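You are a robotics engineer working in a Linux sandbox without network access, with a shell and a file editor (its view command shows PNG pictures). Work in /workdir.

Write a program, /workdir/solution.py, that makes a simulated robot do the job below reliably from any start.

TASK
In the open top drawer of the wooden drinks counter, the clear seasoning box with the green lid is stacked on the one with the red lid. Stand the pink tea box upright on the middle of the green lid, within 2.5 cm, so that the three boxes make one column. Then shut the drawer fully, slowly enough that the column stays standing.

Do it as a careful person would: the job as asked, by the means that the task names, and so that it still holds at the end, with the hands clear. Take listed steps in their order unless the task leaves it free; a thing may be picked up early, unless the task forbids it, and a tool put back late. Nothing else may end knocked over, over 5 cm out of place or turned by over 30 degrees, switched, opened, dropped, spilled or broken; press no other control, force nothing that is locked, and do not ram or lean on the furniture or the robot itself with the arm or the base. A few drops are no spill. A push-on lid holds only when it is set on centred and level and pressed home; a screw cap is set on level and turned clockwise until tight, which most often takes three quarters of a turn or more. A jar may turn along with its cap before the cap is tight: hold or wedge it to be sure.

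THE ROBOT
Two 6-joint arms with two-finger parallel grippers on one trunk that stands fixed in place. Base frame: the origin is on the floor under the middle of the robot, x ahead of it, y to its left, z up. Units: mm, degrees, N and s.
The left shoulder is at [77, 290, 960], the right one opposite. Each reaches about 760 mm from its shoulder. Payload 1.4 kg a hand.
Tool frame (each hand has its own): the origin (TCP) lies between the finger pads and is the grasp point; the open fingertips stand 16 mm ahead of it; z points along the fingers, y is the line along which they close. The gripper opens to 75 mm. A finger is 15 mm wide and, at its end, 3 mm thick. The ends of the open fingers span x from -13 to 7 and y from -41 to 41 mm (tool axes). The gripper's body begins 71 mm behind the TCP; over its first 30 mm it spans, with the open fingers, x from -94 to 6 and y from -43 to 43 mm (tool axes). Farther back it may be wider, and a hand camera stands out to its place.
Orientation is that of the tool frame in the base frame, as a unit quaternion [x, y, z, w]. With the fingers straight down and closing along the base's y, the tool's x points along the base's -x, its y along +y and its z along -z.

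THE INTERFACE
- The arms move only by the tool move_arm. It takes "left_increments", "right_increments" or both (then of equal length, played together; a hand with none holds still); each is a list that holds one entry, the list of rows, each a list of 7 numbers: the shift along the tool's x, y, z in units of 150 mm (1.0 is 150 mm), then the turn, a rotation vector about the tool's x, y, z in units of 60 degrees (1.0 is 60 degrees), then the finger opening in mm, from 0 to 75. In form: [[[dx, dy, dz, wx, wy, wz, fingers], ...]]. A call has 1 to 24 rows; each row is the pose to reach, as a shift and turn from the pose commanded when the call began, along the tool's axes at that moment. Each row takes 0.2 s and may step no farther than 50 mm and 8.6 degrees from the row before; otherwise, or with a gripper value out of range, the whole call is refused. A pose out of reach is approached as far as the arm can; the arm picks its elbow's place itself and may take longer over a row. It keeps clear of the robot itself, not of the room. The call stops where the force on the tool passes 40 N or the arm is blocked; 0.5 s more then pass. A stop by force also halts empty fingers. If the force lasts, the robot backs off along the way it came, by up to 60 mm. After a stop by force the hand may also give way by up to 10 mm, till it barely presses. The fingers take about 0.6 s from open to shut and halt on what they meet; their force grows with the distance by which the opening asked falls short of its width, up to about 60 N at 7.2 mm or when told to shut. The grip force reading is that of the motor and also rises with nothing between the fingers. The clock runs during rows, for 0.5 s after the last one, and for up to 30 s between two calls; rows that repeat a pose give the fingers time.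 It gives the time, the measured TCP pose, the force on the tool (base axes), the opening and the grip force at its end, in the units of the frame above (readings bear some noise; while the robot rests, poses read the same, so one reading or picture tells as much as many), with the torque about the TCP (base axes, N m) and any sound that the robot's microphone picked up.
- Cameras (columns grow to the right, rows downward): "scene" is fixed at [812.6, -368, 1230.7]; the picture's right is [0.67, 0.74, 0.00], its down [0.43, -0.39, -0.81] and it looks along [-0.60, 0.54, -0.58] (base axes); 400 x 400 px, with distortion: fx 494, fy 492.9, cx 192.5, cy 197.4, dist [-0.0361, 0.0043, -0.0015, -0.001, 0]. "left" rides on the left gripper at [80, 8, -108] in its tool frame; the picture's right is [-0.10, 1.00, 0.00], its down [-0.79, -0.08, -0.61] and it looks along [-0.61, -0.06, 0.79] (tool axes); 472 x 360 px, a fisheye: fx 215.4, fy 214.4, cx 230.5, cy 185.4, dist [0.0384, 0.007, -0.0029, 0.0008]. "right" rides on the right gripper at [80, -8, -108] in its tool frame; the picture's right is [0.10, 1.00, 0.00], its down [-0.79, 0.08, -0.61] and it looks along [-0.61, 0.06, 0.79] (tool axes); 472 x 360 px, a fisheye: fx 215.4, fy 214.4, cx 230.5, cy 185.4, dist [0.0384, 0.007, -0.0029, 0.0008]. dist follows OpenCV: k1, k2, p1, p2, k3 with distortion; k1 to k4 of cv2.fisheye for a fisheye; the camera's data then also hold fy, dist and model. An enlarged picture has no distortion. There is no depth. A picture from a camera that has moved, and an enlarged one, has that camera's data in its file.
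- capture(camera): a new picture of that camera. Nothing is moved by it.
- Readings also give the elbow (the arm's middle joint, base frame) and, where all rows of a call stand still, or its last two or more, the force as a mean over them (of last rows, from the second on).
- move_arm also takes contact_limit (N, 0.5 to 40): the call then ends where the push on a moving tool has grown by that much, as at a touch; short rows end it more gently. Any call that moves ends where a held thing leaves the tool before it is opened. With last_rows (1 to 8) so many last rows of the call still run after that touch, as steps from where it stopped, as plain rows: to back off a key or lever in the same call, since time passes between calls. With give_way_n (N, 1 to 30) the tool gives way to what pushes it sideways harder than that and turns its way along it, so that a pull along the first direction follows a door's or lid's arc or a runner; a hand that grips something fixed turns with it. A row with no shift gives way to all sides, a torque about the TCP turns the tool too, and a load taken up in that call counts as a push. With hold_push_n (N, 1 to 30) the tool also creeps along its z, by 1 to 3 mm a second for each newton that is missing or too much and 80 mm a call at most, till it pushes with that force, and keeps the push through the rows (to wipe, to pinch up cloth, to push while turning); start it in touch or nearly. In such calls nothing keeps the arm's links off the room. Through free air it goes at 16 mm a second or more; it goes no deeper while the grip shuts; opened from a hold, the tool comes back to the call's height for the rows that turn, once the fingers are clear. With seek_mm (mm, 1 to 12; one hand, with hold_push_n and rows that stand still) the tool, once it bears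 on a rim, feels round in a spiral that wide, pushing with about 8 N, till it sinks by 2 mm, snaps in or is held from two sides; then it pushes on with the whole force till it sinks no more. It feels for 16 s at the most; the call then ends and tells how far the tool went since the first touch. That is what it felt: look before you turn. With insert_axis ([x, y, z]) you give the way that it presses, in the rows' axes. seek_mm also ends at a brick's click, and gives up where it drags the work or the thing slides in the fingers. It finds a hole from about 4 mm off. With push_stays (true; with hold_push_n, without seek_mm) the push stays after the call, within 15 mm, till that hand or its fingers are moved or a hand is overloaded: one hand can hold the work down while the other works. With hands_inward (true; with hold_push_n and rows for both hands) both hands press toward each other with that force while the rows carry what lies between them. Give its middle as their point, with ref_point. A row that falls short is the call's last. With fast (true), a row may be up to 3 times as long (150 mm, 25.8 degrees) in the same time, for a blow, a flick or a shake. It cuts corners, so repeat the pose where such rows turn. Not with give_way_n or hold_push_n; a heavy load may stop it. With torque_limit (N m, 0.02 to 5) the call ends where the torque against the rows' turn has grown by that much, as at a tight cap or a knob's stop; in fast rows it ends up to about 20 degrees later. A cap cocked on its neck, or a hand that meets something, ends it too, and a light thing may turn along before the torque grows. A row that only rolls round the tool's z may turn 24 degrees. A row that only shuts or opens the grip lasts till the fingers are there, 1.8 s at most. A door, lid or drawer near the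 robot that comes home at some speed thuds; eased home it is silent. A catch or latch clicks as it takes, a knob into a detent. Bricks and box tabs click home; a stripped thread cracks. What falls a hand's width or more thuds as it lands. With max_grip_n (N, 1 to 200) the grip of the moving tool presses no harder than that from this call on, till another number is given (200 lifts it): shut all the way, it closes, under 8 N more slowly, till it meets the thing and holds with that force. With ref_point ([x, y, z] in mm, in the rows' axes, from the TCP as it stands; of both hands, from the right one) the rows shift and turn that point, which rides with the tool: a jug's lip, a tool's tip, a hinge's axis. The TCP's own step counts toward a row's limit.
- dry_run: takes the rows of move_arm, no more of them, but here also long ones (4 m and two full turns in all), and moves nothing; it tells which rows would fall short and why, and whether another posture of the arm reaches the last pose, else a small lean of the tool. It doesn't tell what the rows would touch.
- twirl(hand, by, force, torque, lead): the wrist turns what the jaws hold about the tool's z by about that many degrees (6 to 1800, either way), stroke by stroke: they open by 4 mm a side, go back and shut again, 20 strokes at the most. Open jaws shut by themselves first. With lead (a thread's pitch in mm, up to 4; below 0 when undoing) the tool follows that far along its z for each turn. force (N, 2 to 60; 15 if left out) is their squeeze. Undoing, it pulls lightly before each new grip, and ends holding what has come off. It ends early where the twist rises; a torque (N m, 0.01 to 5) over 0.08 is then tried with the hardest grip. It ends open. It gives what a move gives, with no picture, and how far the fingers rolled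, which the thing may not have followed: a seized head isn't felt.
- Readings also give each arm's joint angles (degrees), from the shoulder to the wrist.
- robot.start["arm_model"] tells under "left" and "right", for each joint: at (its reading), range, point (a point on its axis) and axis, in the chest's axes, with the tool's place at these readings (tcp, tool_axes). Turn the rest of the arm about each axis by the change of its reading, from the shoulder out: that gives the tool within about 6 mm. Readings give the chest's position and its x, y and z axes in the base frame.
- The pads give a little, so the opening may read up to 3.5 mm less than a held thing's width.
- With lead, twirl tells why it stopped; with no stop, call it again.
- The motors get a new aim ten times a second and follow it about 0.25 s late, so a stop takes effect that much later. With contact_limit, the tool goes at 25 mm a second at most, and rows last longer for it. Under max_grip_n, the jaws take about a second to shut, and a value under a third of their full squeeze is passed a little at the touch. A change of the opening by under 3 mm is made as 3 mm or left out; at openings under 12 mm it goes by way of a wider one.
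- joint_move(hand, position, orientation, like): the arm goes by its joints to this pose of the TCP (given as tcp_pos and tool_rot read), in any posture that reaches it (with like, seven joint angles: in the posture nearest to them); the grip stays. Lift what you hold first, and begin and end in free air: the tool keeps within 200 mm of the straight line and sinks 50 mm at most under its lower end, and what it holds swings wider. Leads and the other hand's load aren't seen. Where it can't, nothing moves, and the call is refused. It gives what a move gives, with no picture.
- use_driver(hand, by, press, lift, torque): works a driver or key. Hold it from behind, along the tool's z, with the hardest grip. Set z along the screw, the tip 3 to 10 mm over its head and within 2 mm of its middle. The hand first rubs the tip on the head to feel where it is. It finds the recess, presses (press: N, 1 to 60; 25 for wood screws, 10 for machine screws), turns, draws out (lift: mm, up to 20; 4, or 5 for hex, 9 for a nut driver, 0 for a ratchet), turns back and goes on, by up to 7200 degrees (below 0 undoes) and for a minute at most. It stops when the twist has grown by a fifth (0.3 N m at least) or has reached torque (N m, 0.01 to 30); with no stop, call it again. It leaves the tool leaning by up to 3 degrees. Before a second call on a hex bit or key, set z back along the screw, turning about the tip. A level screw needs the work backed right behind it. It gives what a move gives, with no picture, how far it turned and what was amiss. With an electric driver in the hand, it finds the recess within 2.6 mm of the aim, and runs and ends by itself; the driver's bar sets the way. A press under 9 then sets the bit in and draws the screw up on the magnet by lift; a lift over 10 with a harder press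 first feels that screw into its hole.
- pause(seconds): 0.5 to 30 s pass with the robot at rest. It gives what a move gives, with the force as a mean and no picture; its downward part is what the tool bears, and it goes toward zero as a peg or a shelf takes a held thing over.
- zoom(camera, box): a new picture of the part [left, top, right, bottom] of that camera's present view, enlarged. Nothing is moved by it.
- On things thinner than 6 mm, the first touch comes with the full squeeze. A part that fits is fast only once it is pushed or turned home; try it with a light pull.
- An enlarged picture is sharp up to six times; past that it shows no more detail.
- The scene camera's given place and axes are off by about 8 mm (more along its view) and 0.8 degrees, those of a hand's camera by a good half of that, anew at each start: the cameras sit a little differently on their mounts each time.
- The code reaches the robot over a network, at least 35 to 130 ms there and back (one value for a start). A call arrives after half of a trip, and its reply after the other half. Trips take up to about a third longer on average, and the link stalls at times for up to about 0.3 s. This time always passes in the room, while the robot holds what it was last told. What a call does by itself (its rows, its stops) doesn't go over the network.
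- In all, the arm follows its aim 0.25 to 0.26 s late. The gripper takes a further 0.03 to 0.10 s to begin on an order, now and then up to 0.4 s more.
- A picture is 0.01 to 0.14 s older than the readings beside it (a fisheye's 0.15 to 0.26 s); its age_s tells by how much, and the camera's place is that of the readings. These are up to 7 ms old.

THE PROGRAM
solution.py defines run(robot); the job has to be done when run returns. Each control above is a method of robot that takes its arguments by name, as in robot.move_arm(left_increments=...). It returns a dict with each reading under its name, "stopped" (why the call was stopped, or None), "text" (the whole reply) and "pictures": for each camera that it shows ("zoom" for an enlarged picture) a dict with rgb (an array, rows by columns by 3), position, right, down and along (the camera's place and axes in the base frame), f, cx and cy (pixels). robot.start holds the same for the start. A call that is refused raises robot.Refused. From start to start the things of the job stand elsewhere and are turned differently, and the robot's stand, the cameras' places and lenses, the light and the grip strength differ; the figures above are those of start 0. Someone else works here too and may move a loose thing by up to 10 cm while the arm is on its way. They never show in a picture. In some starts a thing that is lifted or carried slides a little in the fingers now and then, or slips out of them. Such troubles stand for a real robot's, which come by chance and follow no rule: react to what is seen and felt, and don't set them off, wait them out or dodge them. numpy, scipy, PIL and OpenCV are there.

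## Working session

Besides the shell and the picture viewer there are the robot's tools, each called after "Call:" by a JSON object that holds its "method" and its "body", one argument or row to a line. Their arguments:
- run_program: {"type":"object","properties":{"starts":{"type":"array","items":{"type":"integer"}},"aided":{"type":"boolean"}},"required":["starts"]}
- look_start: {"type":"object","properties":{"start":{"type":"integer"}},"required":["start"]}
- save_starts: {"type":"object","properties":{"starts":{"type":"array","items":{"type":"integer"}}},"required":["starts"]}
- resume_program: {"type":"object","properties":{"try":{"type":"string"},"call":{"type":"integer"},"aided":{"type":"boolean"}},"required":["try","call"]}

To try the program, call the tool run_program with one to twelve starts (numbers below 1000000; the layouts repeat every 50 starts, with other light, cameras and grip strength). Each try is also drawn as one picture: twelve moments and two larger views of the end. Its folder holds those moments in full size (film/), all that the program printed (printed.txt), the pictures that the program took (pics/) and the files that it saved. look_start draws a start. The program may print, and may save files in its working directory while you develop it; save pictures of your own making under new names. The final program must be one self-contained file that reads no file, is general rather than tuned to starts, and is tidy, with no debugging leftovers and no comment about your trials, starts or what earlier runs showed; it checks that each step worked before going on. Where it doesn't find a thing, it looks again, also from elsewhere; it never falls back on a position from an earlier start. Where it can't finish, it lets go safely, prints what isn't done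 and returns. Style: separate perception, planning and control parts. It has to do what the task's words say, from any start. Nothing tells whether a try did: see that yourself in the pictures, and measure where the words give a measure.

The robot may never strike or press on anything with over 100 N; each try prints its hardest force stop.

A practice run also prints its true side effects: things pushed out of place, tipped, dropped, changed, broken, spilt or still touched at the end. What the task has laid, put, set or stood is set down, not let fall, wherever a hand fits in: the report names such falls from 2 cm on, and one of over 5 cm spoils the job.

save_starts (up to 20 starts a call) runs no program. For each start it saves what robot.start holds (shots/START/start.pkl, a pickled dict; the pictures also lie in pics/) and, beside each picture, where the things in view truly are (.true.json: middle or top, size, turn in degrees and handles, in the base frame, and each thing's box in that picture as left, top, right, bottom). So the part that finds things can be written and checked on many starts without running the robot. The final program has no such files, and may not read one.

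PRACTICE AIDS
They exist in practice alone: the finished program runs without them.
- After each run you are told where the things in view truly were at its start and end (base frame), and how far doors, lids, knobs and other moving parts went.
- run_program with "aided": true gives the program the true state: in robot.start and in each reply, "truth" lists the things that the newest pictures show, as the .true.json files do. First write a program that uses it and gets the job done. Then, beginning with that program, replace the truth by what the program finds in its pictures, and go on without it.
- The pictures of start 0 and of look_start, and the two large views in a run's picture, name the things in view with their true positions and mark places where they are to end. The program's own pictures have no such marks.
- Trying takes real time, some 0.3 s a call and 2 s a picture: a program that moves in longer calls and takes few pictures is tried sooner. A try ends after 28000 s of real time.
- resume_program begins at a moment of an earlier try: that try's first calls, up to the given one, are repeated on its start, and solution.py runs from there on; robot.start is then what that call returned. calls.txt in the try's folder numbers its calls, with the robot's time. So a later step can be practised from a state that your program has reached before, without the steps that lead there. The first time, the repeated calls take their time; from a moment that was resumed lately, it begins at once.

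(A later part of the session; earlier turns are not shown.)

```bash
cd /workdir; cat src/a_model* src/a2_arm*
```

```text
"""Stand the pink tea box on the green-lidded seasoning box, then ease the drawer shut.

Parts: models (sizes of the things and of the hand), perception (edge fits of those
models to pictures), planning (reach and clearance), control (moves) and the job.

Lengths are in mm, angles in degrees, poses are 4 x 4 matrices. The drawer frame has its
origin on the floor under the middle of the open drawer's front face, u (x) the way that
the drawer shuts, v (y) to its left and z up.
"""
import copy
import itertools
from dataclasses import dataclass, field, replace

import cv2
import numpy as np
from scipy.spatial.transform import Rotation


class Trouble(Exception):
    """A step of the job could not be done."""


class Setback(Trouble):
    """A step went wrong in a way that a fresh look and a new plan may mend."""


class Stop(Setback):
    """The robot broke a move off."""


# ======================================================================================
# Models
# ======================================================================================

TEA_SIZE = (130.0, 65.0, 75.0)
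TEA_WEIGHT, FLOOR_FRICTION = 1.9, 0.45
LID_SIZE = (93.0, 70.5, 3.0)
LID_TOP = 714.5
FLOOR = 574.0                     # of the drawer
PANEL_THICK, PANEL_HALF, PANEL_FOOT, PANEL_TOP = 13.5, 181.0, 563.0, 791.0
INNER_HALF, WALL_THICK, WALL_TOP, DRAWER_DEPTH = 169.3, 5.7, 773.5, 440.0
INNER_FRONT = PANEL_THICK + WALL_THICK
WORKTOP_UNDER, WORKTOP_TOP, OVERHANG = 808.0, 840.0, 20.5

OPEN = 75.0
TIP = 16.0                        # fingertips ahead of the TCP
# Outline of the open finger on the tool's +y side, as the hand's camera sees it.
FINGER_OUTER = ((6, 41.3, 12), (6, 43.4, 0), (6, 45.9, -12), (6, 53.5, -30), (6, 60.6, -47), (6, 62.5, -58))
FINGER_INNER = ((4, 37.8, 15), (-6.5, 37.5, 12), (-23.4, 38, -7), (-50, 40.7, -30))


def pose(position=(0, 0, 0), axes=None):
    matrix = np.eye(4)
    matrix[:3, 3] = position
    if axes is not None:
        matrix[:3, :3] = axes
    return matrix


def turn(*vector):
    """Rotation matrix of a rotation vector."""
    return cv2.Rodrigues(np.radians(np.array(vector, float)))[0]


def turn_vector(axes):
    return Rotation.from_matrix(axes).as_rotvec(degrees=True)


def level_pose(x, y, yaw, z=0.0):
    return pose((x, y, z), turn(0, 0, yaw))


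def inverse(matrix):
    return pose(-matrix[:3, 3] @ matrix[:3, :3], matrix[:3, :3].T)


def transform(matrix, points):
    return np.asarray(points, float) @ matrix[:3, :3].T + matrix[:3, 3]


def nudged(poses, change):
    """The poses shifted by change[:3] and turned about their own origins by change[3:]."""
    result = poses.copy()
    result[..., :3, 3] += change[:3]
    result[..., :3, :3] = turn(*change[3:]) @ poses[..., :3, :3]
    return result


def grid(*choices):
    """All combinations of these choices, one in each row."""
    return np.array(list(itertools.product(*choices)), float)


def wrap(angle, period=360.0):
    return (angle + period / 2) % period - period / 2


@dataclass
class Block:
    """A cuboid: the pose of its middle and its half sizes."""
    pose: np.ndarray
    half: np.ndarray

    @staticmethod
    def spanning(xs, ys, zs):
        ends = np.array([xs, ys, zs], float)
        return Block(pose(ends.mean(1)), np.abs(ends[:, 1] - ends[:, 0]) / 2)

    def moved(self, matrix):
        return Block(matrix @ self.pose, self.half)

    def corners(self):
        return transform(self.pose, grid((-1, 1), (-1, 1), (-1, 1)) * self.half)

    def distance(self, points):
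        """Signed distance of points from the surface."""
        beyond = np.abs((points - self.pose[:3, 3]) @ self.pose[:3, :3]) - self.half
        return np.linalg.norm(np.maximum(beyond, 0), axis=-1) + np.minimum(beyond.max(-1), 0)

    def entry(self, rays):
        """Multiple of each ray from the origin at which it enters the block, or inf."""
        eye = -self.pose[:3, 3] @ self.pose[:3, :3]
        slope = 1 / (rays @ self.pose[:3, :3] + 1e-12)
        low, high = (-self.half - eye) * slope, (self.half - eye) * slope
        enter, leave = np.minimum(low, high).max(-1), np.maximum(low, high).min(-1)
        return np.where((enter < leave) & (enter > 0), enter, np.inf)


@dataclass
class Layout:
    """What is known of the drawer and of the things in it."""
    drawer: np.ndarray                # x, y, yaw of the drawer frame in the base frame
    opening: float                    # how far the drawer stands out
    lid: np.ndarray = None            # u, v, yaw of the green lid
    tea: np.ndarray = None            # u, v, yaw of the tea box, if it rests somewhere
    tea_size: tuple = TEA_SIZE        # its length, width and height as it lies
    tea_foot: float = FLOOR

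    @property
    def frame(self):
        return level_pose(*self.drawer)

    @property
    def tea_on_lid(self):
        return self.tea is not None and self.tea_foot == LID_TOP

    def pushed_in(self, distance):
        return replace(self, drawer=self.drawer + distance * self.frame[:3, 0], opening=self.opening - distance)

    def blocks(self):
        """All known bodies by name, in the drawer frame."""
        outer, edge = INNER_HALF + WALL_THICK, self.opening - OVERHANG
        sides, heights = (PANEL_THICK, DRAWER_DEPTH), (PANEL_FOOT, WALL_TOP)
        blocks = {
            "panel": Block.spanning((0, PANEL_THICK), (-PANEL_HALF, PANEL_HALF), (PANEL_FOOT, PANEL_TOP)),
            "front": Block.spanning((PANEL_THICK, INNER_FRONT), (-outer, outer), heights),
            "left wall": Block.spanning(sides, (INNER_HALF, outer), heights),
            "right wall": Block.spanning(sides, (-outer, -INNER_HALF), heights),
            "floor": Block.spanning(sides, (-outer, outer), (PANEL_FOOT, FLOOR)),
            "worktop": Block.spanning((edge, edge + 500), (-450, 450), (WORKTOP_UNDER, WORKTOP_TOP)),
        }
        if self.lid is not None:
            half, under = np.array(LID_SIZE) / 2, LID_TOP - LID_SIZE[2]
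            blocks["lid"] = Block(level_pose(*self.lid, under + half[2]), half)
            blocks["stack"] = Block(level_pose(*self.lid, (under + FLOOR) / 2),
                                    np.array([half[0], half[1], (under - FLOOR) / 2]))
        if self.tea is not None:
            half = np.array(self.tea_size) / 2
            blocks["tea"] = Block(level_pose(*self.tea, self.tea_foot + half[2]), half)
        return blocks


SHOULDERS = {"left": (60.0, 300.0, 960.0), "right": (60.0, -300.0, 960.0)}
JOINT_RANGES = np.array([(-148, 173), (-88, 118), (2, 175), (-88, 88), (2, 178), (-118, 118)], float)
SHOULDER_LINK, UPPER_ARM, FOREARM, FOREARM_BEND, WRIST_LINK = 20.0, 264.0, 252.2, 13.76, 74.0
STIFFNESS = np.array((1400, 1400, 1400, 175, 175, 175))        # of the joints, in N mm per degree
FRICTION_LAG = np.array((0.25, 0.65, 0.4, 0.25, 0.2, 0.2))      # by which the moving joints trail their command
WRIST = np.array((-44.0, 0.0, -166.2))        # in the tool frame
# Sections (z, least x, outer y) through the open finger; x ends at 7 and y begins at OPEN / 2.
FINGER_SECTIONS = ((16, -8, 41), (8, -13, 42), (0, -18, 43.5), (-12, -30, 46), (-22, -42, 50), (-32, -56, 54.5),
                   (-45, -96, 61), (-58, -96, 62.5), (-72, -96, 62.5), (-86, -96, 62.5))


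class Posture:
    """Where the joints of an arm lie for tool poses that are given in the base frame."""

    def __init__(self, hand, tools):
        side, shoulder = (1 if hand == "left" else -1), np.array(SHOULDERS[hand])
        x, y, z, self.tcp = (tools[..., :3, column] for column in range(4))
        wrist = self.tcp + tools[..., :3, :3] @ WRIST
        swing = np.arctan2((wrist - shoulder)[..., 1], (wrist - shoulder)[..., 0])
        out = np.stack([np.cos(swing), np.sin(swing), 0 * swing], -1)
        up = np.broadcast_to((0.0, 0.0, 1.0), out.shape)
        across = np.cross(up, out)

        def dot(a, b):
            return (a * b).sum(-1)

        def slanted(angle):
            return np.sin(angle)[..., None] * out + np.cos(angle)[..., None] * up

        pitch = np.arctan2(-dot(z, out), -z[..., 2])
        motor = slanted(pitch + np.pi / 2)
        knuckle, root = wrist + WRIST_LINK * slanted(pitch), shoulder + SHOULDER_LINK * out
        span = np.linalg.norm(knuckle - root, axis=-1)
        lift = np.arctan2(dot(knuckle - root, out), (knuckle - root)[..., 2]) - np.arccos(
            np.clip((UPPER_ARM ** 2 + span ** 2 - FOREARM ** 2) / (2 * UPPER_ARM * span), -1, 1))
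        bend = np.radians(180 + FOREARM_BEND) - np.arccos(
            np.clip((UPPER_ARM ** 2 + FOREARM ** 2 - span ** 2) / (2 * UPPER_ARM * FOREARM), -1, 1))
        joints = np.degrees(np.stack([
            -side * swing, lift, bend, pitch + np.pi - lift - bend,
            np.pi / 2 + side * np.arcsin(np.clip(dot(z, across), -1, 1)),
            side * np.arctan2(-dot(y, motor), -dot(x, motor))], -1))
        self.margin = np.minimum(np.minimum(joints - JOINT_RANGES[:, 0], JOINT_RANGES[:, 1] - joints).min(-1),
                                 (UPPER_ARM + FOREARM - span) / 2)
        self.pivots = (root - SHOULDER_LINK * out, root, root + UPPER_ARM * slanted(lift), knuckle, wrist, wrist)
        self.axes = (up, across, across, across, motor, z)

    def balls(self):
        """Middles and radii of balls that cover the forearm and the wrist."""
        (elbow, knuckle, wrist), motor = self.pivots[2:5], self.axes[4]
        balls = [(wrist + reach * motor, 38.0) for reach in (0, 35, 66)]
        balls += [((knuckle + wrist) / 2 + 50 * motor, 30.0)]
        balls += [(knuckle + part * (elbow - knuckle), 42.0) for part in np.linspace(0, 1, 7)]
        return np.stack([middle for middle, _ in balls], -2), np.array([radius for _, radius in balls])

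    def overshoot(self, way, force, point):
        """Shift and turn by which the command has to pass the tool as it moves this way and pushes at a point."""
        pivots, axes = np.array(self.pivots), np.array(self.axes)
        per_joint = np.c_[np.radians(np.cross(axes, self.tcp - pivots)), axes].T
        torques = np.cross(point - pivots, force) * axes
        turning = np.linalg.lstsq(per_joint, way, rcond=None)[0] / max(np.linalg.norm(way), 1e-6)
        return per_joint @ (torques.sum(1) / STIFFNESS + FRICTION_LAG * np.tanh(30 * turning))


def hand_balls(hand, gap):
    """Middles and radii of balls that cover a hand, in its tool frame."""
    points = []
    for z, back, outer in FINGER_SECTIONS:
        for x in np.linspace(back, 7, 2 + int((7 - back) / 18)):
            points += [(x, side * (y + (gap - OPEN) / 2), z, 0) for y in (OPEN / 2, outer) for side in (-1, 1)]
    points += itertools.product(np.linspace(-94, 6, 6), (-43, 0, 43), (-71, -101), (0,))
    points += [(WRIST[0], 0, z, 34) for z in (-110, -140, -175)]
    aside = 8 if hand == "left" else -8
    points += [(84, aside, -113, 20)] + [(x, aside, -125, 9) for x in (0, 20, 40, 60)]
    points = np.array(points, float)
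    return points[:, :3], points[:, 3]
```

```bash
cd /workdir; cat src/d_plan*
```

```text
# ======================================================================================
# Planning (all poses in the drawer frame)
# ======================================================================================

LEAST_ROOM, LEAST_MARGIN = 7.0, 4.0     # from obstacles (mm) and from the joints' ends (degrees)
LEAST_EASE = -0.5                       # where nothing better is to be had; see Space.ease
GRASP_DEPTH = 26.0                      # of the TCP under the top of the tea box
HOVER = GRASP_DEPTH + TIP + 14.0        # of the TCP over its place in the grasp
CARRY = 32.0                            # of the carried box over the lid
DRAG_INSET = 11.0                       # of the dragging fingertip from the edge of the box's top
DRAG_PRESS = 5.5                        # of that fingertip, in N
STAND_OFF = 40.0                        # of the fingertips from the drawer's front before they push
VIEW_HEIGHT = 885.0                     # of the TCP while its camera looks the drawer over
CHANGE_OF_HANDS = 0.2                   # merit that the other hand has to gain over the one named first
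BEAM = Block.spanning((-130, 130), (-420, 420), (820, 890))       # of the robot, in the base frame
TRUNK = Block.spanning((-110, 110), (-110, 110), (0, 1500))


def tool_pose(position, yaw=0.0, lean=0.0, roll=0.0):
    """Fingers down and the camera behind them; lean points them ahead and roll to the left."""
    return pose(position, turn(0, 0, yaw) @ turn(roll, 0, 0) @ turn(0, -lean, 0) @ np.diag([-1.0, 1.0, -1.0]))


def shifted(poses, *shift):
    return pose(shift) @ poses


def difference(goal, start):
    """Shift and rotation vector that lead from one pose to the other."""
    return np.r_[goal[:3, 3] - start[:3, 3], turn_vector(goal[:3, :3] @ start[:3, :3].T)]


def stride(change):
    return max(np.linalg.norm(change[:3]), 4 * np.linalg.norm(change[3:]))


def line(corners, step):
    """Poses along straight lines through the corners, from the first on."""
    poses = [corners[0]]
    for start, goal in zip(corners, corners[1:]):
        change = difference(goal, start)
        count = max(1, int(np.ceil(stride(change) / step)))
        poses += [nudged(start, change * index / count) for index in range(1, count + 1)]
    return np.array(poses)


class Space:
    """Reach and clearance of one arm in a layout; held is the tea box in the tool frame."""

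    def __init__(self, layout, hand, error, gap=OPEN, held=None, ignore=(), least_room=LEAST_ROOM):
        self.frame, self.hand, self.error, self.least_room = layout.frame, hand, error, least_room
        edge = layout.opening - OVERHANG
        blocks = layout.blocks()
        blocks["crockery"] = Block.spanning((edge + 15, edge + 500), (-700, 700), (WORKTOP_TOP, 970))
        blocks["counter"] = Block.spanning((layout.opening - 30, edge + 500), (-700, 700), (0, PANEL_FOOT))
        for side in (-1, 1):
            blocks[f"doors {side}"] = Block.spanning((layout.opening - 35, edge + 500), (side * 200, side * 700),
                                                     (0, WORKTOP_UNDER))
        blocks["handle"] = Block.spanning((-35, 0), (-90, 90), (690, 712))
        blocks["beam"], blocks["trunk"] = (part.moved(inverse(self.frame)) for part in (BEAM, TRUNK))
        self.blocks = {name: block for name, block in blocks.items() if name not in ignore}
        self.points, self.radii = hand_balls(hand, gap)
        if held is not None:
            points = grid(np.linspace(-1, 1, 7), (-1, 0, 1), (-1, 0, 1)) * held.half
            self.points = np.vstack([self.points, transform(held.pose, points)])
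            self.radii = np.r_[self.radii, np.zeros(len(points))]

    def margin(self, tools):
        """Distance of the joints from their ends at each of these poses."""
        return Posture(self.hand, nudged(self.frame @ tools, -self.error)).margin

    def room(self, tools, names=None):
        """Clearance of the arm, from all bodies or from the named ones, at each of these poses."""
        middles, radii = Posture(self.hand, self.frame @ tools).balls()
        points = np.concatenate([self.points @ np.swapaxes(tools[..., :3, :3], -1, -2) + tools[..., None, :3, 3],
                                 transform(inverse(self.frame), middles)], -2)
        radii = np.r_[self.radii, radii]
        return np.min([(self.blocks[name].distance(points) - radii).min(-1) for name in names or self.blocks], 0)

    def reach(self, tools):
        """How easily each row of poses is reached: under 0 it is not, and 1 is with room to spare."""
        return np.minimum((self.margin(tools).min(-1) - LEAST_MARGIN) / 5, 1)

    def ease(self, tools):
        """The same, with clearance taken into account."""
        ease = self.reach(tools)
        for column in range(tools.shape[1]):
            able = ease >= LEAST_EASE
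            if able.any():
                ease[able] = np.minimum(ease[able], (self.room(tools[able, column]) - self.least_room) / 8)
        return ease

    def route(self, start, goal):
        """Corners of a short way between two poses that keeps clear, or None."""
        ends = np.array([start, goal])
        rooms, least_margin = self.room(ends), min(LEAST_MARGIN, self.margin(ends).min())

        def lack(poses):
            """By how much the poses fall short of the reach and room that are wanted, less so near the ends."""
            from_ends = np.linalg.norm(poses[..., None, :3, 3] - ends[:, :3, 3], axis=-1)
            wanted = np.minimum((rooms + 0.1 * from_ends).min(-1), 25)
            return np.maximum(np.maximum(wanted - self.room(poses), 4 * (least_margin - self.margin(poses))), 0)

        way = line(ends, max(18.0, stride(difference(goal, start)) / 14))
        if len(way) < 3 or lack(line(ends, 10.0)).max() < 2:
            return ends
        offsets = grid(*[(0, -1, 1)] * 3)
        for step in (45, 45, 30, 20, 13, 8, 5, 3):
            options = np.array([shifted(way[1:-1], *(step * offset)) for offset in offsets]).swapaxes(0, 1)
            way[1:-1] = tautest(start, options, goal, 5 * lack(options) ** 2)
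        poses = line(way, 10.0)
        clear = self.room(poses).min() > min(rooms.min(), LEAST_ROOM) - 2.5
        return way if clear and self.margin(poses).min() > min(least_margin, 1) - 1 else None


def tautest(start, options, goal, costs):
    """One pose of each row of options, so that they cost least and make short, even steps from start to goal."""
    def strain(first, second):
        squares = ((first[:, None, :3, 3] - second[:, :3, 3]) ** 2).sum(-1)
        return squares * (1 + squares / 2500)

    totals, choices = strain(start[None], options[0])[0] + costs[0], []
    for before, row, cost in zip(options, options[1:], costs[1:]):
        sums = totals[:, None] + strain(before, row)
        choices.append(sums.argmin(0))
        totals = sums.min(0) + cost
    chosen = [np.argmin(totals + strain(goal[None], options[-1])[0])]
    for choice in reversed(choices):
        chosen.insert(0, choice[chosen[0]])
    return options[np.arange(len(options)), chosen]


@dataclass
class Plan:
    """A hand and its pose in the tea box's frame: for a grasp, or for a fingertip on the top."""
    hand: str
    tool: np.ndarray
    merit: float
    yaw_on_lid: float = None          # if the box is grasped
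    shift: np.ndarray = None          # if it is dragged


def on_lid(layout, yaw):
    """Pose of the tea box as it is to stand on the lid."""
    return level_pose(*layout.lid[:2], layout.lid[2] + yaw, LID_TOP + TEA_SIZE[2] / 2)


def drawn_back(tools):
    return tools @ pose((0, 0, -HOVER - 10))


def graded(ease):
    """The merit of an ease: much less where reach or room are short, and none where they are too short."""
    return np.where(ease >= LEAST_EASE, ease - 0.8 * (ease < 0), -np.inf)


def plan_pick(layout, errors):
    """The best grasp of the tea box, where it stands, with which a hand also reaches the lid; or None."""
    flips = [flip for flip in (0, 180) if abs(wrap(layout.tea[2] + flip)) < 125]
    ways = grid(flips, range(-30, 46, 3), range(-40, 41, 8))
    grasps = np.array([tool_pose((offset, 0, TEA_SIZE[2] / 2 - GRASP_DEPTH), flip, lean) for flip, lean, offset in ways])
    costs = (ways[:, 2] / 36) ** 2 + np.abs(ways[:, 1]) / 150
    taking = layout.blocks()["tea"].pose @ grasps
    taking = np.stack([taking, shifted(taking, 0, 0, HOVER)], 1)
    best = None
    for yaw, (rank, hand) in itertools.product((0, -15, 15), enumerate(errors)):
        space = Space(layout, hand, errors[hand], ignore=("tea",))
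        placing = np.array([on_lid(layout, yaw + flip) for flip in ways[:, 0]]) @ grasps
        tools = np.concatenate([taking, np.stack([placing, shifted(placing, 0, 0, CARRY), drawn_back(placing)], 1)], 1)
        cost, to_beat = costs + abs(yaw) / 25 + rank * CHANGE_OF_HANDS, best.merit if best else -np.inf
        hopeful = np.flatnonzero(graded(space.reach(tools)) - cost > to_beat)
        if len(hopeful):
            merits = graded(space.ease(tools[hopeful])) - cost[hopeful]
            if merits.max() > to_beat:
                index = hopeful[merits.argmax()]
                best = Plan(hand, grasps[index], merits.max(), yaw_on_lid=yaw + ways[index, 0])
    return best


def can_lift_out(layout, error, pick):
    """Whether the grasped box has a way up between the drawer's front and the worktop."""
    box = layout.blocks()["tea"]
    space = Space(replace(layout, tea=None), pick.hand, error, TEA_SIZE[1], Block(inverse(pick.tool), box.half))
    return space.route(shifted(box.pose @ pick.tool, 0, 0, CARRY),
                       shifted(on_lid(layout, pick.yaw_on_lid) @ pick.tool, 0, 0, CARRY)) is not None


def plan_place(layout, hand, error, held, box, here):
    """The tool pose that best stands the held box at this pose or close to it; or None.

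    A pose over which the hand hovers already is preferred.
    """
    ways = grid((-8, 0, 8), (-8, 0, 8), range(-24, 25, 8), range(-12, 13, 3))
    tools = np.array([box @ level_pose(*way[:3]) @ pose(axes=turn(0, way[3], 0)) for way in ways]) @ inverse(held.pose)
    ease = Space(layout, hand, error).ease(np.stack([tools, shifted(tools, 0, 0, CARRY), drawn_back(tools)], 1))
    merits = np.where(ease > LEAST_EASE, 2 * np.minimum(ease, 0.5), -np.inf) - np.abs(ways) @ (0.08, 0.12, 0.02, 0.15)
    merits -= [0.06 * min(stride(difference(shifted(tool, 0, 0, CARRY), here)), 20) for tool in tools]
    return tools[merits.argmax()] if np.isfinite(merits.max()) else None


def good_spots(layout, errors):
    """Rows of u, v and merit for the places on the drawer's floor from which the tea box could be picked."""
    layout, us, spots = replace(layout, tea_size=TEA_SIZE, tea_foot=FLOOR), np.arange(135, 241, 15), []
    for v in (48, 65, 84):
        picks = [plan_pick(replace(layout, tea=np.array([u, v, 0.0])), errors) for u in us]
        merits = np.convolve([pick.merit if pick else -2.5 for pick in picks], (0.25, 0.5, 0.25), "valid")
        spots += [(u, v, merit) for u, merit, pick in zip(us[1:], merits, picks[1:]) if pick]
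    return np.array(spots)


def worth(place, spots):
    """The merit of the best spot near a place, less something for the way to it."""
    return np.max(spots[:, 2] - np.linalg.norm(spots[:, :2] - place[:2], axis=1) / 30)


def drag_goals(layout, spots):
    """(worth, shift) of the straight slides that leave the tea box in a better place, best first."""
    blocks = layout.blocks()
    rim = transform(blocks["tea"].pose, grid(np.linspace(-1, 1, 9), (-1, 0, 1), (0,)) * blocks["tea"].half)

    def room(shift):
        return min(blocks[name].distance(rim + shift).min() for name in ("front", "left wall", "right wall", "stack"))

    shifts = [np.r_[spot[:2] - layout.tea[:2], 0] for spot in spots]
    shifts += [length * turn(0, 0, angle)[:, 0] for angle in range(0, 360, 15) for length in (25, 40, 60)]
    goals = [(worth(layout.tea + shift, spots) - np.linalg.norm(shift) / 250, shift) for shift in shifts
             if np.linalg.norm(shift) > 12 and all(room(part * shift) > min(room(0), 8) - 1 for part in (0.3, 0.6, 1))]
    least = min(worth(layout.tea, spots) + 0.3, spots[:, 2].max() - 0.6)
    return sorted((goal for goal in goals if goal[0] > least), key=lambda goal: -goal[0])


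def fingertip(tool):
    """The corner of a fingertip, in the tool frame, that touches a box's top when the open hand leans this way."""
    return np.array([-7 * np.sign(tool[2, 0]), OPEN / 2 * np.sign(tool[2, 1]), TIP])


def touches_on_top(box):
    """Tool poses with a fingertip on the box's top and the points touched, in its frame, and their costs."""
    aims = grid(range(-105, 106, 15), range(-32, 41, 8), (-27, -20, -11, 11, 20, 27))
    places = grid(range(-52, 53, 13), np.array((-1, 0, 1)) * (box.half[1] - DRAG_INSET), (box.half[2],))
    tools = np.array([tool_pose((0, 0, 0), *aim) for aim in aims])
    tools = np.array([tool @ pose(-fingertip(tool)) for tool in tools])
    tools = np.concatenate([shifted(tools, *place) for place in places])
    yaw, lean, roll = np.tile(aims, (len(places), 1)).T
    points = np.repeat(places, len(aims), 0)
    costs = (points[:, 0] / 70) ** 2 + (lean / 70) ** 2 + np.abs(yaw) / 100
    return tools, points, costs + 0.4 * (np.abs(roll) < 20) + 0.3 * (roll * points[:, 1] <= 0)


def steadiness(box, points, shift):
    """How many times as hard the box could be pulled, at these points of its top, before it tips."""
    way = shift[:2] @ box.pose[:2, :2] / np.linalg.norm(shift) + 1e-9
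    ahead = box.half[:2] - np.sign(way) * points[:, :2]
    upright = DRAG_PRESS * ahead + TEA_WEIGHT * box.half[:2]
    tipping = FLOOR_FRICTION * (DRAG_PRESS + TEA_WEIGHT) * 2 * box.half[2] * np.abs(way)
    return np.where(ahead > 8 + 20 * np.abs(way), upright / tipping, 0).min(1)


def plan_drag(layout, errors, spots, least_ease):
    """The best way to slide the tea box toward the spots by a fingertip on its top, or None."""
    box = layout.blocks()["tea"]
    touches, points, costs = touches_on_top(box)
    starts, goals, best = box.pose @ touches, drag_goals(layout, spots), None
    for rank, hand in enumerate(errors):
        space = Space(layout, hand, errors[hand], ignore=("tea",))
        ease = space.ease(np.stack([starts, shifted(starts, 0, 0, 30)], 1))
        for value, shift in goals:
            steady, to_beat = steadiness(box, points, shift), best.merit if best else -np.inf
            gain = value - costs + np.minimum(steady - 1.6, 0) - rank * CHANGE_OF_HANDS
            hopeful = np.flatnonzero((ease >= least_ease) & (steady > 1.3) & (ease + gain > to_beat))
            if len(hopeful):
                ends = shifted(starts[hopeful], *shift)
                both = np.minimum(ease[hopeful], space.ease(np.stack([ends, shifted(ends, 0, 0, 30)], 1)))
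                merits = np.where(both >= least_ease, both + gain[hopeful], -np.inf)
                if merits.max() > to_beat:
                    best = Plan(hand, touches[hopeful[merits.argmax()]], merits.max(), shift=shift)
    return best


def plan_step(layout, errors, spots):
    """What to do with the tea box next: to pick it or, from where that is awkward, to drag it; or None."""
    pick = plan_pick(layout, errors)
    if pick and not can_lift_out(layout, errors[pick.hand], pick):
        pick = None
    if layout.tea_on_lid or not len(spots):
        return pick
    if pick and max(pick.merit + 0.9, worth(layout.tea, spots) + 0.3) > spots[:, 2].max():
        return pick
    return plan_drag(layout, errors, spots, 0) or pick or plan_drag(layout, errors, spots, LEAST_EASE)


def plan_view(layout, hand, error, near=(125, 20)):
    """A pose over the drawer from which this hand's camera sees into it."""
    ways = grid(range(35, 176, 15), range(-70, 111, 15), (-30, -15, 0), (0, 8, 16, 24))
    tools = np.array([tool_pose((u, v, VIEW_HEIGHT), yaw, lean) for u, v, yaw, lean in ways])
    costs = (((ways - (*near, 0, 0)) / (60, 60, 40, 25)) ** 2).sum(1)
    return tools[np.argmax(4 * Space(layout, hand, error, least_room=35).ease(tools[:, None]) - costs)]


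@dataclass
class Push:
    """A hand and its poses, with the shut fingertips on the drawer's front, before and after it is shut."""
    hand: str
    first: np.ndarray
    last: np.ndarray
    length: float

    def at(self, depth):
        part = np.clip(depth / max(self.length, 1), 0, 1)
        between = nudged(self.first, part * difference(self.last, self.first))
        return shifted(between, depth - part * self.length, 0, 0)


def plan_push(layout, errors):
    """The push that shuts the drawer with the most room and reach to spare, or None."""
    aims = grid(range(-45, 46, 15), range(10, 91, 10))
    drawer, best = ("panel", "handle", "front", "left wall", "right wall", "floor", "lid", "stack", "tea"), None
    for hand in SHOULDERS:
        before = Space(layout, hand, errors[hand], gap=0)
        behind = Space(layout, hand, errors[hand], gap=0, ignore=drawer, least_room=20)
        for v, z, spin in itertools.product(range(-135, 136, 45), (660, 745), (0, -90, 90, 180)):
            tools = np.array([tool_pose((0, v, z), *aim) @ pose((0, 0, -TIP), turn(0, 0, spin)) for aim in aims])
            lever = np.linalg.norm((tools[:, :3, :3] @ ((0, 0, TIP) - WRIST))[:, 1:], axis=1)
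            firsts = before.ease(np.stack([shifted(tools, -back, 0, 0) for back in (16, STAND_OFF)], 1))
            lasts = np.minimum(behind.ease(shifted(tools, layout.opening, 0, 0)[:, None]),
                               behind.reach(shifted(tools, layout.opening + 20, 0, 0)[:, None]))
            lasts[before.room(shifted(tools, -16, 0, 0), ("panel", "handle")) < LEAST_ROOM] = -1
            firsts, lasts = (np.where(ease >= 0, ease - lever / 80, -np.inf) for ease in (firsts, lasts))
            merits = firsts[:, None] + lasts - np.linalg.norm(aims[:, None] - aims, axis=-1) / 100 - abs(v) / 500
            first, last = np.unravel_index(merits.argmax(), merits.shape)
            if merits[first, last] > (best[0] if best else -np.inf):
                ends = [tools[first], shifted(tools[last], layout.opening, 0, 0)]
                if behind.ease(line(ends, 40)[None])[0] >= 0:
                    best = (merits[first, last], Push(hand, *ends, layout.opening))
```

```bash
cd /workdir; cat src/e_control* src/f_job*
```

```text
# ======================================================================================
# Control
# ======================================================================================

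ROW_TIME, MOST_ROWS, LONGEST_ROW = 0.2, 24, 34.0
GRIP_FORCE = 16.0
PARKED = {"left": tool_pose((235, 310, 1000)), "right": tool_pose((235, -310, 1000))}
LOOKOUTS = [tool_pose((x, y, 1010), yaw, 10) for x, y, yaw in ((420, -120, 20), (480, -30, 40), (380, 30, 0), (450, -220, -25))]


class Arm:
    """One arm, moved by its true poses in the base frame; error leads from its readings to those."""

    def __init__(self, robot, hand):
        self.robot, self.hand = robot, hand
        self.take(robot.start)
        self.command, self.opening, self.held = self.read, OPEN, None
        self.error, self.doubt = np.zeros(6), 30.0
        picture = robot.start["pictures"][hand]
        self.given_mount = inverse(self.read) @ View(picture).pose
        mount = find_mount(picture, self.read)
        self.mount = self.given_mount if mount is None else mount

    def take(self, reply):
        self.read = pose(reply[self.hand + "_tcp_pos"], Rotation.from_quat(reply[self.hand + "_tool_rot"]).as_matrix())
        self.gap, self.force = reply[self.hand + "_finger_gap"], np.array(reply[self.hand + "_wrist_force"])

    @property
    def pose(self):
        return nudged(self.read, self.error)

    @property
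    def lag(self):
        return difference(self.read, self.command)

    @property
    def grips_tea(self):
        return self.opening == 0 and -8 < self.gap - TEA_SIZE[1] < 5

    def view(self, picture=None):
        """A picture of the hand's camera, new unless one is given."""
        view = View(picture or self.robot.capture(camera=self.hand)["pictures"][self.hand])
        view.mask_hand(self.mount, self.gap)
        self.read = view.pose @ inverse(self.given_mount)
        return view

    def play(self, aims, **options):
        """Command these poses of the readings, a row for each and more where they lie far apart."""
        aims = line([self.command, *aims], LONGEST_ROW)[1:]
        for first in range(0, len(aims), MOST_ROWS):
            part, before = aims[first:first + MOST_ROWS], self.read
            steps = inverse(self.command) @ part
            rows = [[*(step[:3, 3] / 150).tolist(), *(turn_vector(step[:3, :3]) / 60).tolist(), float(self.opening)]
                    for step in steps]
            reply = self.robot.move_arm(**{self.hand + "_increments": [rows]}, **options)
            self.take(reply)
            self.command = part[-1]
            self.doubt = min(self.doubt + 0.04 * stride(difference(self.read, before)), max(self.doubt, 18))
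            if reply["stopped"]:
                self.command = self.read
                raise Stop(reply["stopped"])
            if "out of reach" in reply["text"]:
                self.command = self.aim(self.pose, difference(self.read, before))
                raise Setback("a pose was out of reach")
            if self.held is not None and not self.grips_tea:
                raise Setback("the tea box has left the fingers")

    def aim(self, goal, way, force=(0, 0, 0), tip=(0, 0, 0)):
        """The command that brings the tool, going this way, to a true pose where its tip pushes with a force."""
        if self.held is not None:
            force, tip = (0, 0, TEA_WEIGHT), self.held.pose[:3, 3]
        goal = nudged(goal, -self.error)
        return nudged(goal, Posture(self.hand, goal).overshoot(way, np.array(force), transform(goal, tip)))

    def follow(self, corners, speed):
        """Go through these true poses in free air."""
        poses = line([self.pose, *corners], speed * ROW_TIME)
        aims = [self.aim(goal, difference(goal, start)) for start, goal in zip(poses, poses[1:])]
        self.play([self.aim(poses[0], difference(poses[1], poses[0])), *aims, aims[-1]])

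    def recalibrate(self, goal):
        """Mend the record of the command, which a stop may have spoilt, after a free move to this pose."""
        miss = difference(goal, self.pose)
        if stride(miss) > 10:
            self.command = nudged(self.command, -miss)

    def advance(self, goal, speed):
        """Go to a true pose with the command as far ahead of the tool as it is now."""
        aims = line([self.command, nudged(goal, -self.error - self.lag)], speed * ROW_TIME)
        self.play([*aims[1:], aims[-1]])

    def line_up(self, goal):
        """Creep down to a near pose till the fingers straddle it; not back up, where friction makes steps unsure."""
        for _ in range(5):
            goal = shifted(goal, 0, 0, min(self.pose[2, 3] - goal[2, 3], 0))
            miss = difference(goal, self.pose)
            if abs(miss[:3] @ goal[:3, 1]) < 1.5 and stride(miss) < 6:
                return
            self.advance(goal, 40)

    def press_along(self, goals, forces, tip):
        """Take the tip through true poses, a row for each, while it pushes with these forces."""
        way = difference(goals[-1], goals[0])
        self.play([self.aim(goal, way, force, tip) for goal, force in zip(goals, forces)])

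    def lower(self, goal):
        """Lower the held box toward a true pose until something bears it; whether something did."""
        self.follow([shifted(goal, 0, 0, 16)], 50)
        stalls = 0
        for _ in range(10):
            height = self.pose[2, 3] - goal[2, 3]
            self.advance(shifted(goal, 0, 0, height - 7), 25)
            stalls = stalls + 1 if self.pose[2, 3] - goal[2, 3] > height - 2.5 else 0
            if stalls > (height > 7) + (height > 12):
                return True
        return False

    def grip(self, opening):
        self.opening, self.held = opening, None
        self.play([self.command] * 6, max_grip_n=GRIP_FORCE)


# ======================================================================================
# The job
# ======================================================================================

MOST_ROUNDS = 16
PUSH_SPEED, CREEP_ZONE, CREEP_STEP = 45.0, 30.0, 2.0
RUNNING_FORCE, JAM_FORCE = 12.0, 30.0
HOME_PUSH = 8.0                   # beyond the force that moves the drawer, at its stop
SHUT_WITHIN = 25.0                # of where the drawer's stop was reckoned to be
DRAG_SLIP = 1.1
WELL_CENTRED = 12.0               # of the tea box on the lid


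class Job:
    def __init__(self, robot):
        self.robot = robot
        self.arms = {hand: Arm(robot, hand) for hand in SHOULDERS}
        self.arm, self.layout, self.taken_from = self.arms["right"], None, None
        self.spots, self.spot_grounds = None, None

    @property
    def errors(self):
        """The error of each arm's readings, with the working hand first."""
        return {arm.hand: arm.error for arm in (self.arm, *self.arms.values())}

    @property
    def here(self):
        """Pose of the working hand in the drawer frame."""
        return inverse(self.layout.frame) @ self.arm.pose

    def space(self, **options):
        return Space(self.layout, self.arm.hand, self.arm.error, self.arm.gap, self.arm.held, **options)

    def scene_view(self):
        return View(self.robot.capture(camera="scene")["pictures"]["scene"])

    # ---------------------------------------------------------------------------- looking

    def find_things(self):
        """Find the drawer, best by the scene camera; failing that by a hand's, from one place after another."""
        found = []
        for hand, arm in self.arms.items():
            found.append(find_drawer(arm.view(self.robot.start["pictures"][hand]), arm.pose @ arm.mount, (2, 1.5)))
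            arm.follow([PARKED[hand]], 200)
        view = self.scene_view()
        found.append(find_drawer(view, view.pose, (6, 0.6), [layout.drawer for layout in found if layout]))
        self.layout = next((layout for layout in reversed(found) if layout), None)
        for lookout in LOOKOUTS:
            if self.layout is None:
                self.arm.follow([lookout], 150)
                self.layout = find_drawer(self.arm.view(), self.arm.pose @ self.arm.mount, (2, 1.5))
        if self.layout is None:
            raise Trouble("the drawer with the green lid was not found")

    def look(self, afresh=False):
        """Bring the layout and the working arm's error up to date; whether the picture allowed it."""
        arm = self.arm
        view = arm.view()
        if arm.held is not None:
            panel = seen_from(arm.pose @ arm.mount, self.layout)["panel"]
            arm.held = find_held(view, arm.mount, arm.held, panel) or arm.held
            view.mask_block(arm.held.moved(inverse(arm.mount)))
        found = track(view, arm.pose @ arm.mount, self.layout, arm.doubt, afresh)
        if found:
            camera, self.layout = found
            arm.error, arm.doubt = difference(camera @ inverse(arm.mount), arm.read), 3.0
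        return bool(found)

    def survey(self):
        """Look the drawer over from above, from several places if need be."""
        for near in ((125, 20), (125, 90), (170, -40), (60, 20)):
            self.move(plan_view(self.layout, self.arm.hand, self.arm.error, near))
            if self.look(afresh=True) and self.layout.tea is not None:
                return
        raise Trouble("the tea box was not found in the drawer")

    # ----------------------------------------------------------------------------- moving

    def way_to(self, goal):
        way = self.space().route(self.here, goal)
        if way is None:
            raise Setback("no clear way for the hand")
        return way

    def move(self, goal, speed=130):
        """Go to a pose in the open."""
        self.arm.follow(self.layout.frame @ np.array(self.way_to(goal)[1:]), speed)
        self.arm.recalibrate(self.layout.frame @ goal)

    def work_with(self, hand):
        if self.arm.hand != hand and stride(difference(self.arm.pose, PARKED[self.arm.hand])) > 50:
            self.move(inverse(self.layout.frame) @ PARKED[self.arm.hand], 200)
        self.arm = self.arms[hand]

    def travel(self, goal):
        """Go to the pose that goal() gives, and look again wherever the room gets tight."""
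        for _ in range(10):
            poses = line(self.way_to(goal()), 10.0)
            gone = 10.0 * np.arange(len(poses))
            tight = (self.space().room(poses) < self.arm.doubt + 0.08 * gone) & (gone > 50)
            count = tight.argmax() if tight.any() else len(poses)
            self.arm.follow(self.layout.frame @ poses[count - 1:0:-2][::-1], 110)
            if stride(difference(poses[count - 1], self.here)) > 22:
                raise Setback("something held the hand up")
            self.look()
            if count == len(poses) and stride(difference(goal(), poses[-1])) < 12:
                return
        raise Setback("the hand did not get to its place")

    def hover(self, tool, height):
        """Bring the hand to this height over a pose that is given in the tea box's frame."""
        planned = self.layout.tea

        def above(extra):
            if self.layout.tea is None or np.linalg.norm(wrap(self.layout.tea - planned, 180)) > 12:
                raise Setback("the tea box has been moved")
            if abs(self.layout.tea[2] - planned[2]) > 90:
                self.layout.tea[2] = planned[2] + wrap(self.layout.tea[2] - planned[2], 180)
            return shifted(self.layout.blocks()["tea"].pose @ tool, 0, 0, height + extra)

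        self.travel(lambda: above(30))
        self.arm.follow([self.layout.frame @ above(8)], 60)
        self.look()
        self.arm.line_up(self.layout.frame @ above(0))
        return above(-height)

    # ----------------------------------------------------------------------- the tea box

    def pick(self, plan):
        """Grasp the tea box and lift it clear of what it stood on."""
        arm = self.arm
        grasp = self.layout.frame @ self.hover(plan.tool, HOVER - 6)
        arm.advance(grasp, 45)
        if 4 < arm.pose[2, 3] - grasp[2, 3] < 22:
            arm.advance(grasp, 30)
        if arm.pose[2, 3] - grasp[2, 3] < 12:
            arm.grip(0)
        if not arm.grips_tea:
            arm.grip(OPEN)
            arm.follow([shifted(grasp, 0, 0, HOVER)], 60)
            raise Setback("the fingers did not get hold of the tea box")
        box = self.layout.blocks()["tea"]
        arm.held, self.taken_from = Block(inverse(plan.tool), box.half), box.pose
        self.layout = replace(self.layout, tea=None)
        arm.follow([shifted(grasp, 0, 0, 35)], 60)
        self.look()

    def placing(self, box):
        tool = plan_place(self.layout, self.arm.hand, self.arm.error, self.arm.held, box, self.here)
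        if tool is None:
            raise Setback("the place for the tea box is out of reach with this grasp")
        return tool

    def carry_to_lid(self, plan):
        """Raise the held box beside the stack, take it across and stand it on the lid."""
        def target():
            return on_lid(self.layout, plan.yaw_on_lid)

        aside = self.here[1, 3] - self.layout.lid[1]
        beside = shifted(self.placing(target()), 0, aside, CARRY)
        if abs(aside) > 60 and self.space().ease(beside[None, None])[0] >= 0:
            self.travel(lambda: beside)
        self.set_down(target, LID_TOP)

    def set_down(self, target, foot):
        """Stand the held box at the pose that target() gives, let go of it and draw the hand back."""
        arm = self.arm
        self.travel(lambda: shifted(self.placing(target()), 0, 0, CARRY))
        if not arm.lower(self.layout.frame @ self.placing(target())):
            raise Setback("nothing bore the tea box where it was to stand")
        box = self.here @ arm.held.pose
        arm.grip(OPEN)
        self.layout = replace(self.layout, tea=np.r_[box[:2, 3], np.degrees(np.arctan2(box[1, 0], box[0, 0]))],
                              tea_foot=foot)
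        arm.follow([drawn_back(arm.pose)], 60)

    def free_hand(self):
        """After a setback, put back the tea box if it is still held, and open the fingers."""
        arm = self.arm
        if arm.held is not None:
            arm.take(self.robot.pause(seconds=1.0))
        if arm.held is not None and arm.grips_tea:
            self.look()
            self.set_down(lambda: self.taken_from, self.layout.tea_foot)
        elif arm.opening != OPEN:
            arm.grip(OPEN)

    def drag(self, plan):
        """Slide the tea box over the drawer's floor by a fingertip on its top."""
        arm, frame = self.arm, self.layout.frame
        touch = frame @ self.hover(plan.tool, 7)
        shift, tip = frame[:3, :3] @ plan.shift, fingertip(plan.tool)
        down = np.array((0, 0, -DRAG_PRESS))
        pull = down + FLOOR_FRICTION * (DRAG_PRESS + TEA_WEIGHT) * shift / np.linalg.norm(shift)
        arm.advance(touch, 25)
        arm.press_along([touch] * 6, np.linspace(0 * down, (down + pull) / 2, 6), tip)
        height = transform(arm.pose, tip)[2]
        stations = line([touch, shifted(touch, *(DRAG_SLIP * shift))], 20)
        for start, goal in zip(stations, stations[1:]):
            goals = line([start, goal], 5)
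            arm.press_along(goals, [pull] * len(goals), tip)
            if abs(transform(arm.pose, tip)[2] - height) > 7:
                break
        arm.press_along([arm.pose] * 4, np.linspace(down, 0 * down, 4), tip)
        self.layout = replace(self.layout, tea=self.layout.tea + plan.shift)
        arm.follow([shifted(arm.pose, 0, 0, 30)], 60)

    def next_step(self):
        """Plan what to do with the tea box; the good spots are worked out anew if their grounds have changed."""
        grounds = np.r_[self.layout.lid[:2] / 6, self.arms["left"].error[3:], self.arms["right"].error[3:]]
        if self.spots is None or np.abs(grounds - self.spot_grounds).max() > 1.2:
            self.spots, self.spot_grounds = good_spots(self.layout, self.errors), grounds
        return plan_step(self.layout, self.errors, self.spots)

    def column_stands(self):
        return self.layout.tea_on_lid and np.linalg.norm((self.layout.tea - self.layout.lid)[:2]) < WELL_CENTRED

    def build_column(self):
        plan = self.layout.tea is not None and self.next_step()
        self.work_with(plan.hand if plan else "right")
        for _ in range(MOST_ROUNDS):
            try:
                self.free_hand()
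                self.survey()
                if self.column_stands():
                    return
                if self.layout.tea_size != TEA_SIZE:
                    raise Trouble("the tea box has fallen over")
                plan = self.next_step()
                if plan is None:
                    raise Trouble("no hand can get at the tea box")
                if plan.hand != self.arm.hand:
                    self.work_with(plan.hand)
                elif plan.shift is not None:
                    self.drag(plan)
                else:
                    self.pick(plan)
                    self.carry_to_lid(plan)
            except Setback as setback:
                print(f"Trying again: {setback}.")
        raise Trouble("the tea box did not come to stand on the lid")

    # ------------------------------------------------------------------------ the drawer

    @property
    def tip_depth(self):
        return transform(self.here, (0, 0, TIP))[0]

    @property
    def push_force(self):
        return -self.arm.force @ self.layout.frame[:3, 0]

    def run_drawer_in(self, push):
        """Push the drawer till it is nearly shut; the force with which it runs."""
        forces = []
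        for _ in range(25):
            step = min(push.length - CREEP_ZONE - self.tip_depth, 40)
            if step < 5:
                return np.median(forces[-4:]) if len(forces) > 1 else RUNNING_FORCE
            self.arm.advance(self.layout.frame @ push.at(self.tip_depth + step), PUSH_SPEED)
            forces.append(self.push_force)
            print("push", round(self.tip_depth, 1), "F", self.arm.force @ self.layout.frame[:3, :3])
            if self.push_force > JAM_FORCE:
                break
        raise Setback("the drawer does not run in")

    def creep_to_stop(self, push, running_force):
        """Ease the drawer on, a small step at a time, till it bears against something; how deep that is."""
        was_hard = False
        for _ in range(80):
            before, step = self.tip_depth, CREEP_STEP / 2 if was_hard else CREEP_STEP
            try:
                self.arm.play([shifted(self.arm.command, *(step * self.layout.frame[:3, 0]))] * 2)
            except Stop:
                return before
            hard = self.push_force > running_force + HOME_PUSH
            print("push", round(self.tip_depth, 1), "F", self.arm.force @ self.layout.frame[:3, :3])
            if hard and (self.push_force > JAM_FORCE or (was_hard and self.tip_depth - before < 0.5 * step)):
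                return self.tip_depth
            if self.tip_depth > push.length + 2 * SHUT_WITHIN:
                break
            was_hard = hard
        raise Trouble("the drawer's stop was not felt")

    def push_drawer(self):
        """Push the drawer's front with the shut fingers until the drawer bears against its stop."""
        push = plan_push(self.layout, self.errors)
        if push is None:
            raise Trouble("no hand can push the drawer all the way")
        self.work_with(push.hand)
        arm, frame, depth = self.arm, self.layout.frame, 0.0
        if arm.doubt > 20:
            self.move(plan_view(self.layout, arm.hand, arm.error))
            self.look()
        arm.grip(0)
        self.move(push.at(-STAND_OFF))
        try:
            arm.advance(frame @ push.at(-15), PUSH_SPEED)
            depth = self.creep_to_stop(push, self.run_drawer_in(push))
        finally:
            depth = np.clip(max(depth, self.tip_depth), 0, push.length)
            self.layout = self.layout.pushed_in(depth)
            arm.follow([frame @ push.at(depth - 80)], 80)
        if self.layout.opening > SHUT_WITHIN:
            raise Setback(f"the drawer stopped {self.layout.opening:.0f} mm short of shut")

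    def shut_drawer(self):
        for _ in range(3):
            try:
                return self.push_drawer()
            except Setback as setback:
                print(f"Trying again: {setback}.")
        raise Trouble("the drawer could not be pushed home")

    def withdraw(self):
        """Let go of whatever is held, and take the working hand out of the way."""
        if self.layout is not None:
            self.free_hand()
            self.move(inverse(self.layout.frame) @ PARKED[self.arm.hand], 170)


def run(robot):
    job = Job(robot)
    try:
        job.find_things()
        job.build_column()
        job.shut_drawer()
    except (Trouble, robot.Refused) as trouble:
        print(f"Not done: {trouble}.")
    try:
        job.withdraw()
    except (Trouble, robot.Refused) as trouble:
        print(f"The hand could not be drawn back all the way: {trouble}.")
```

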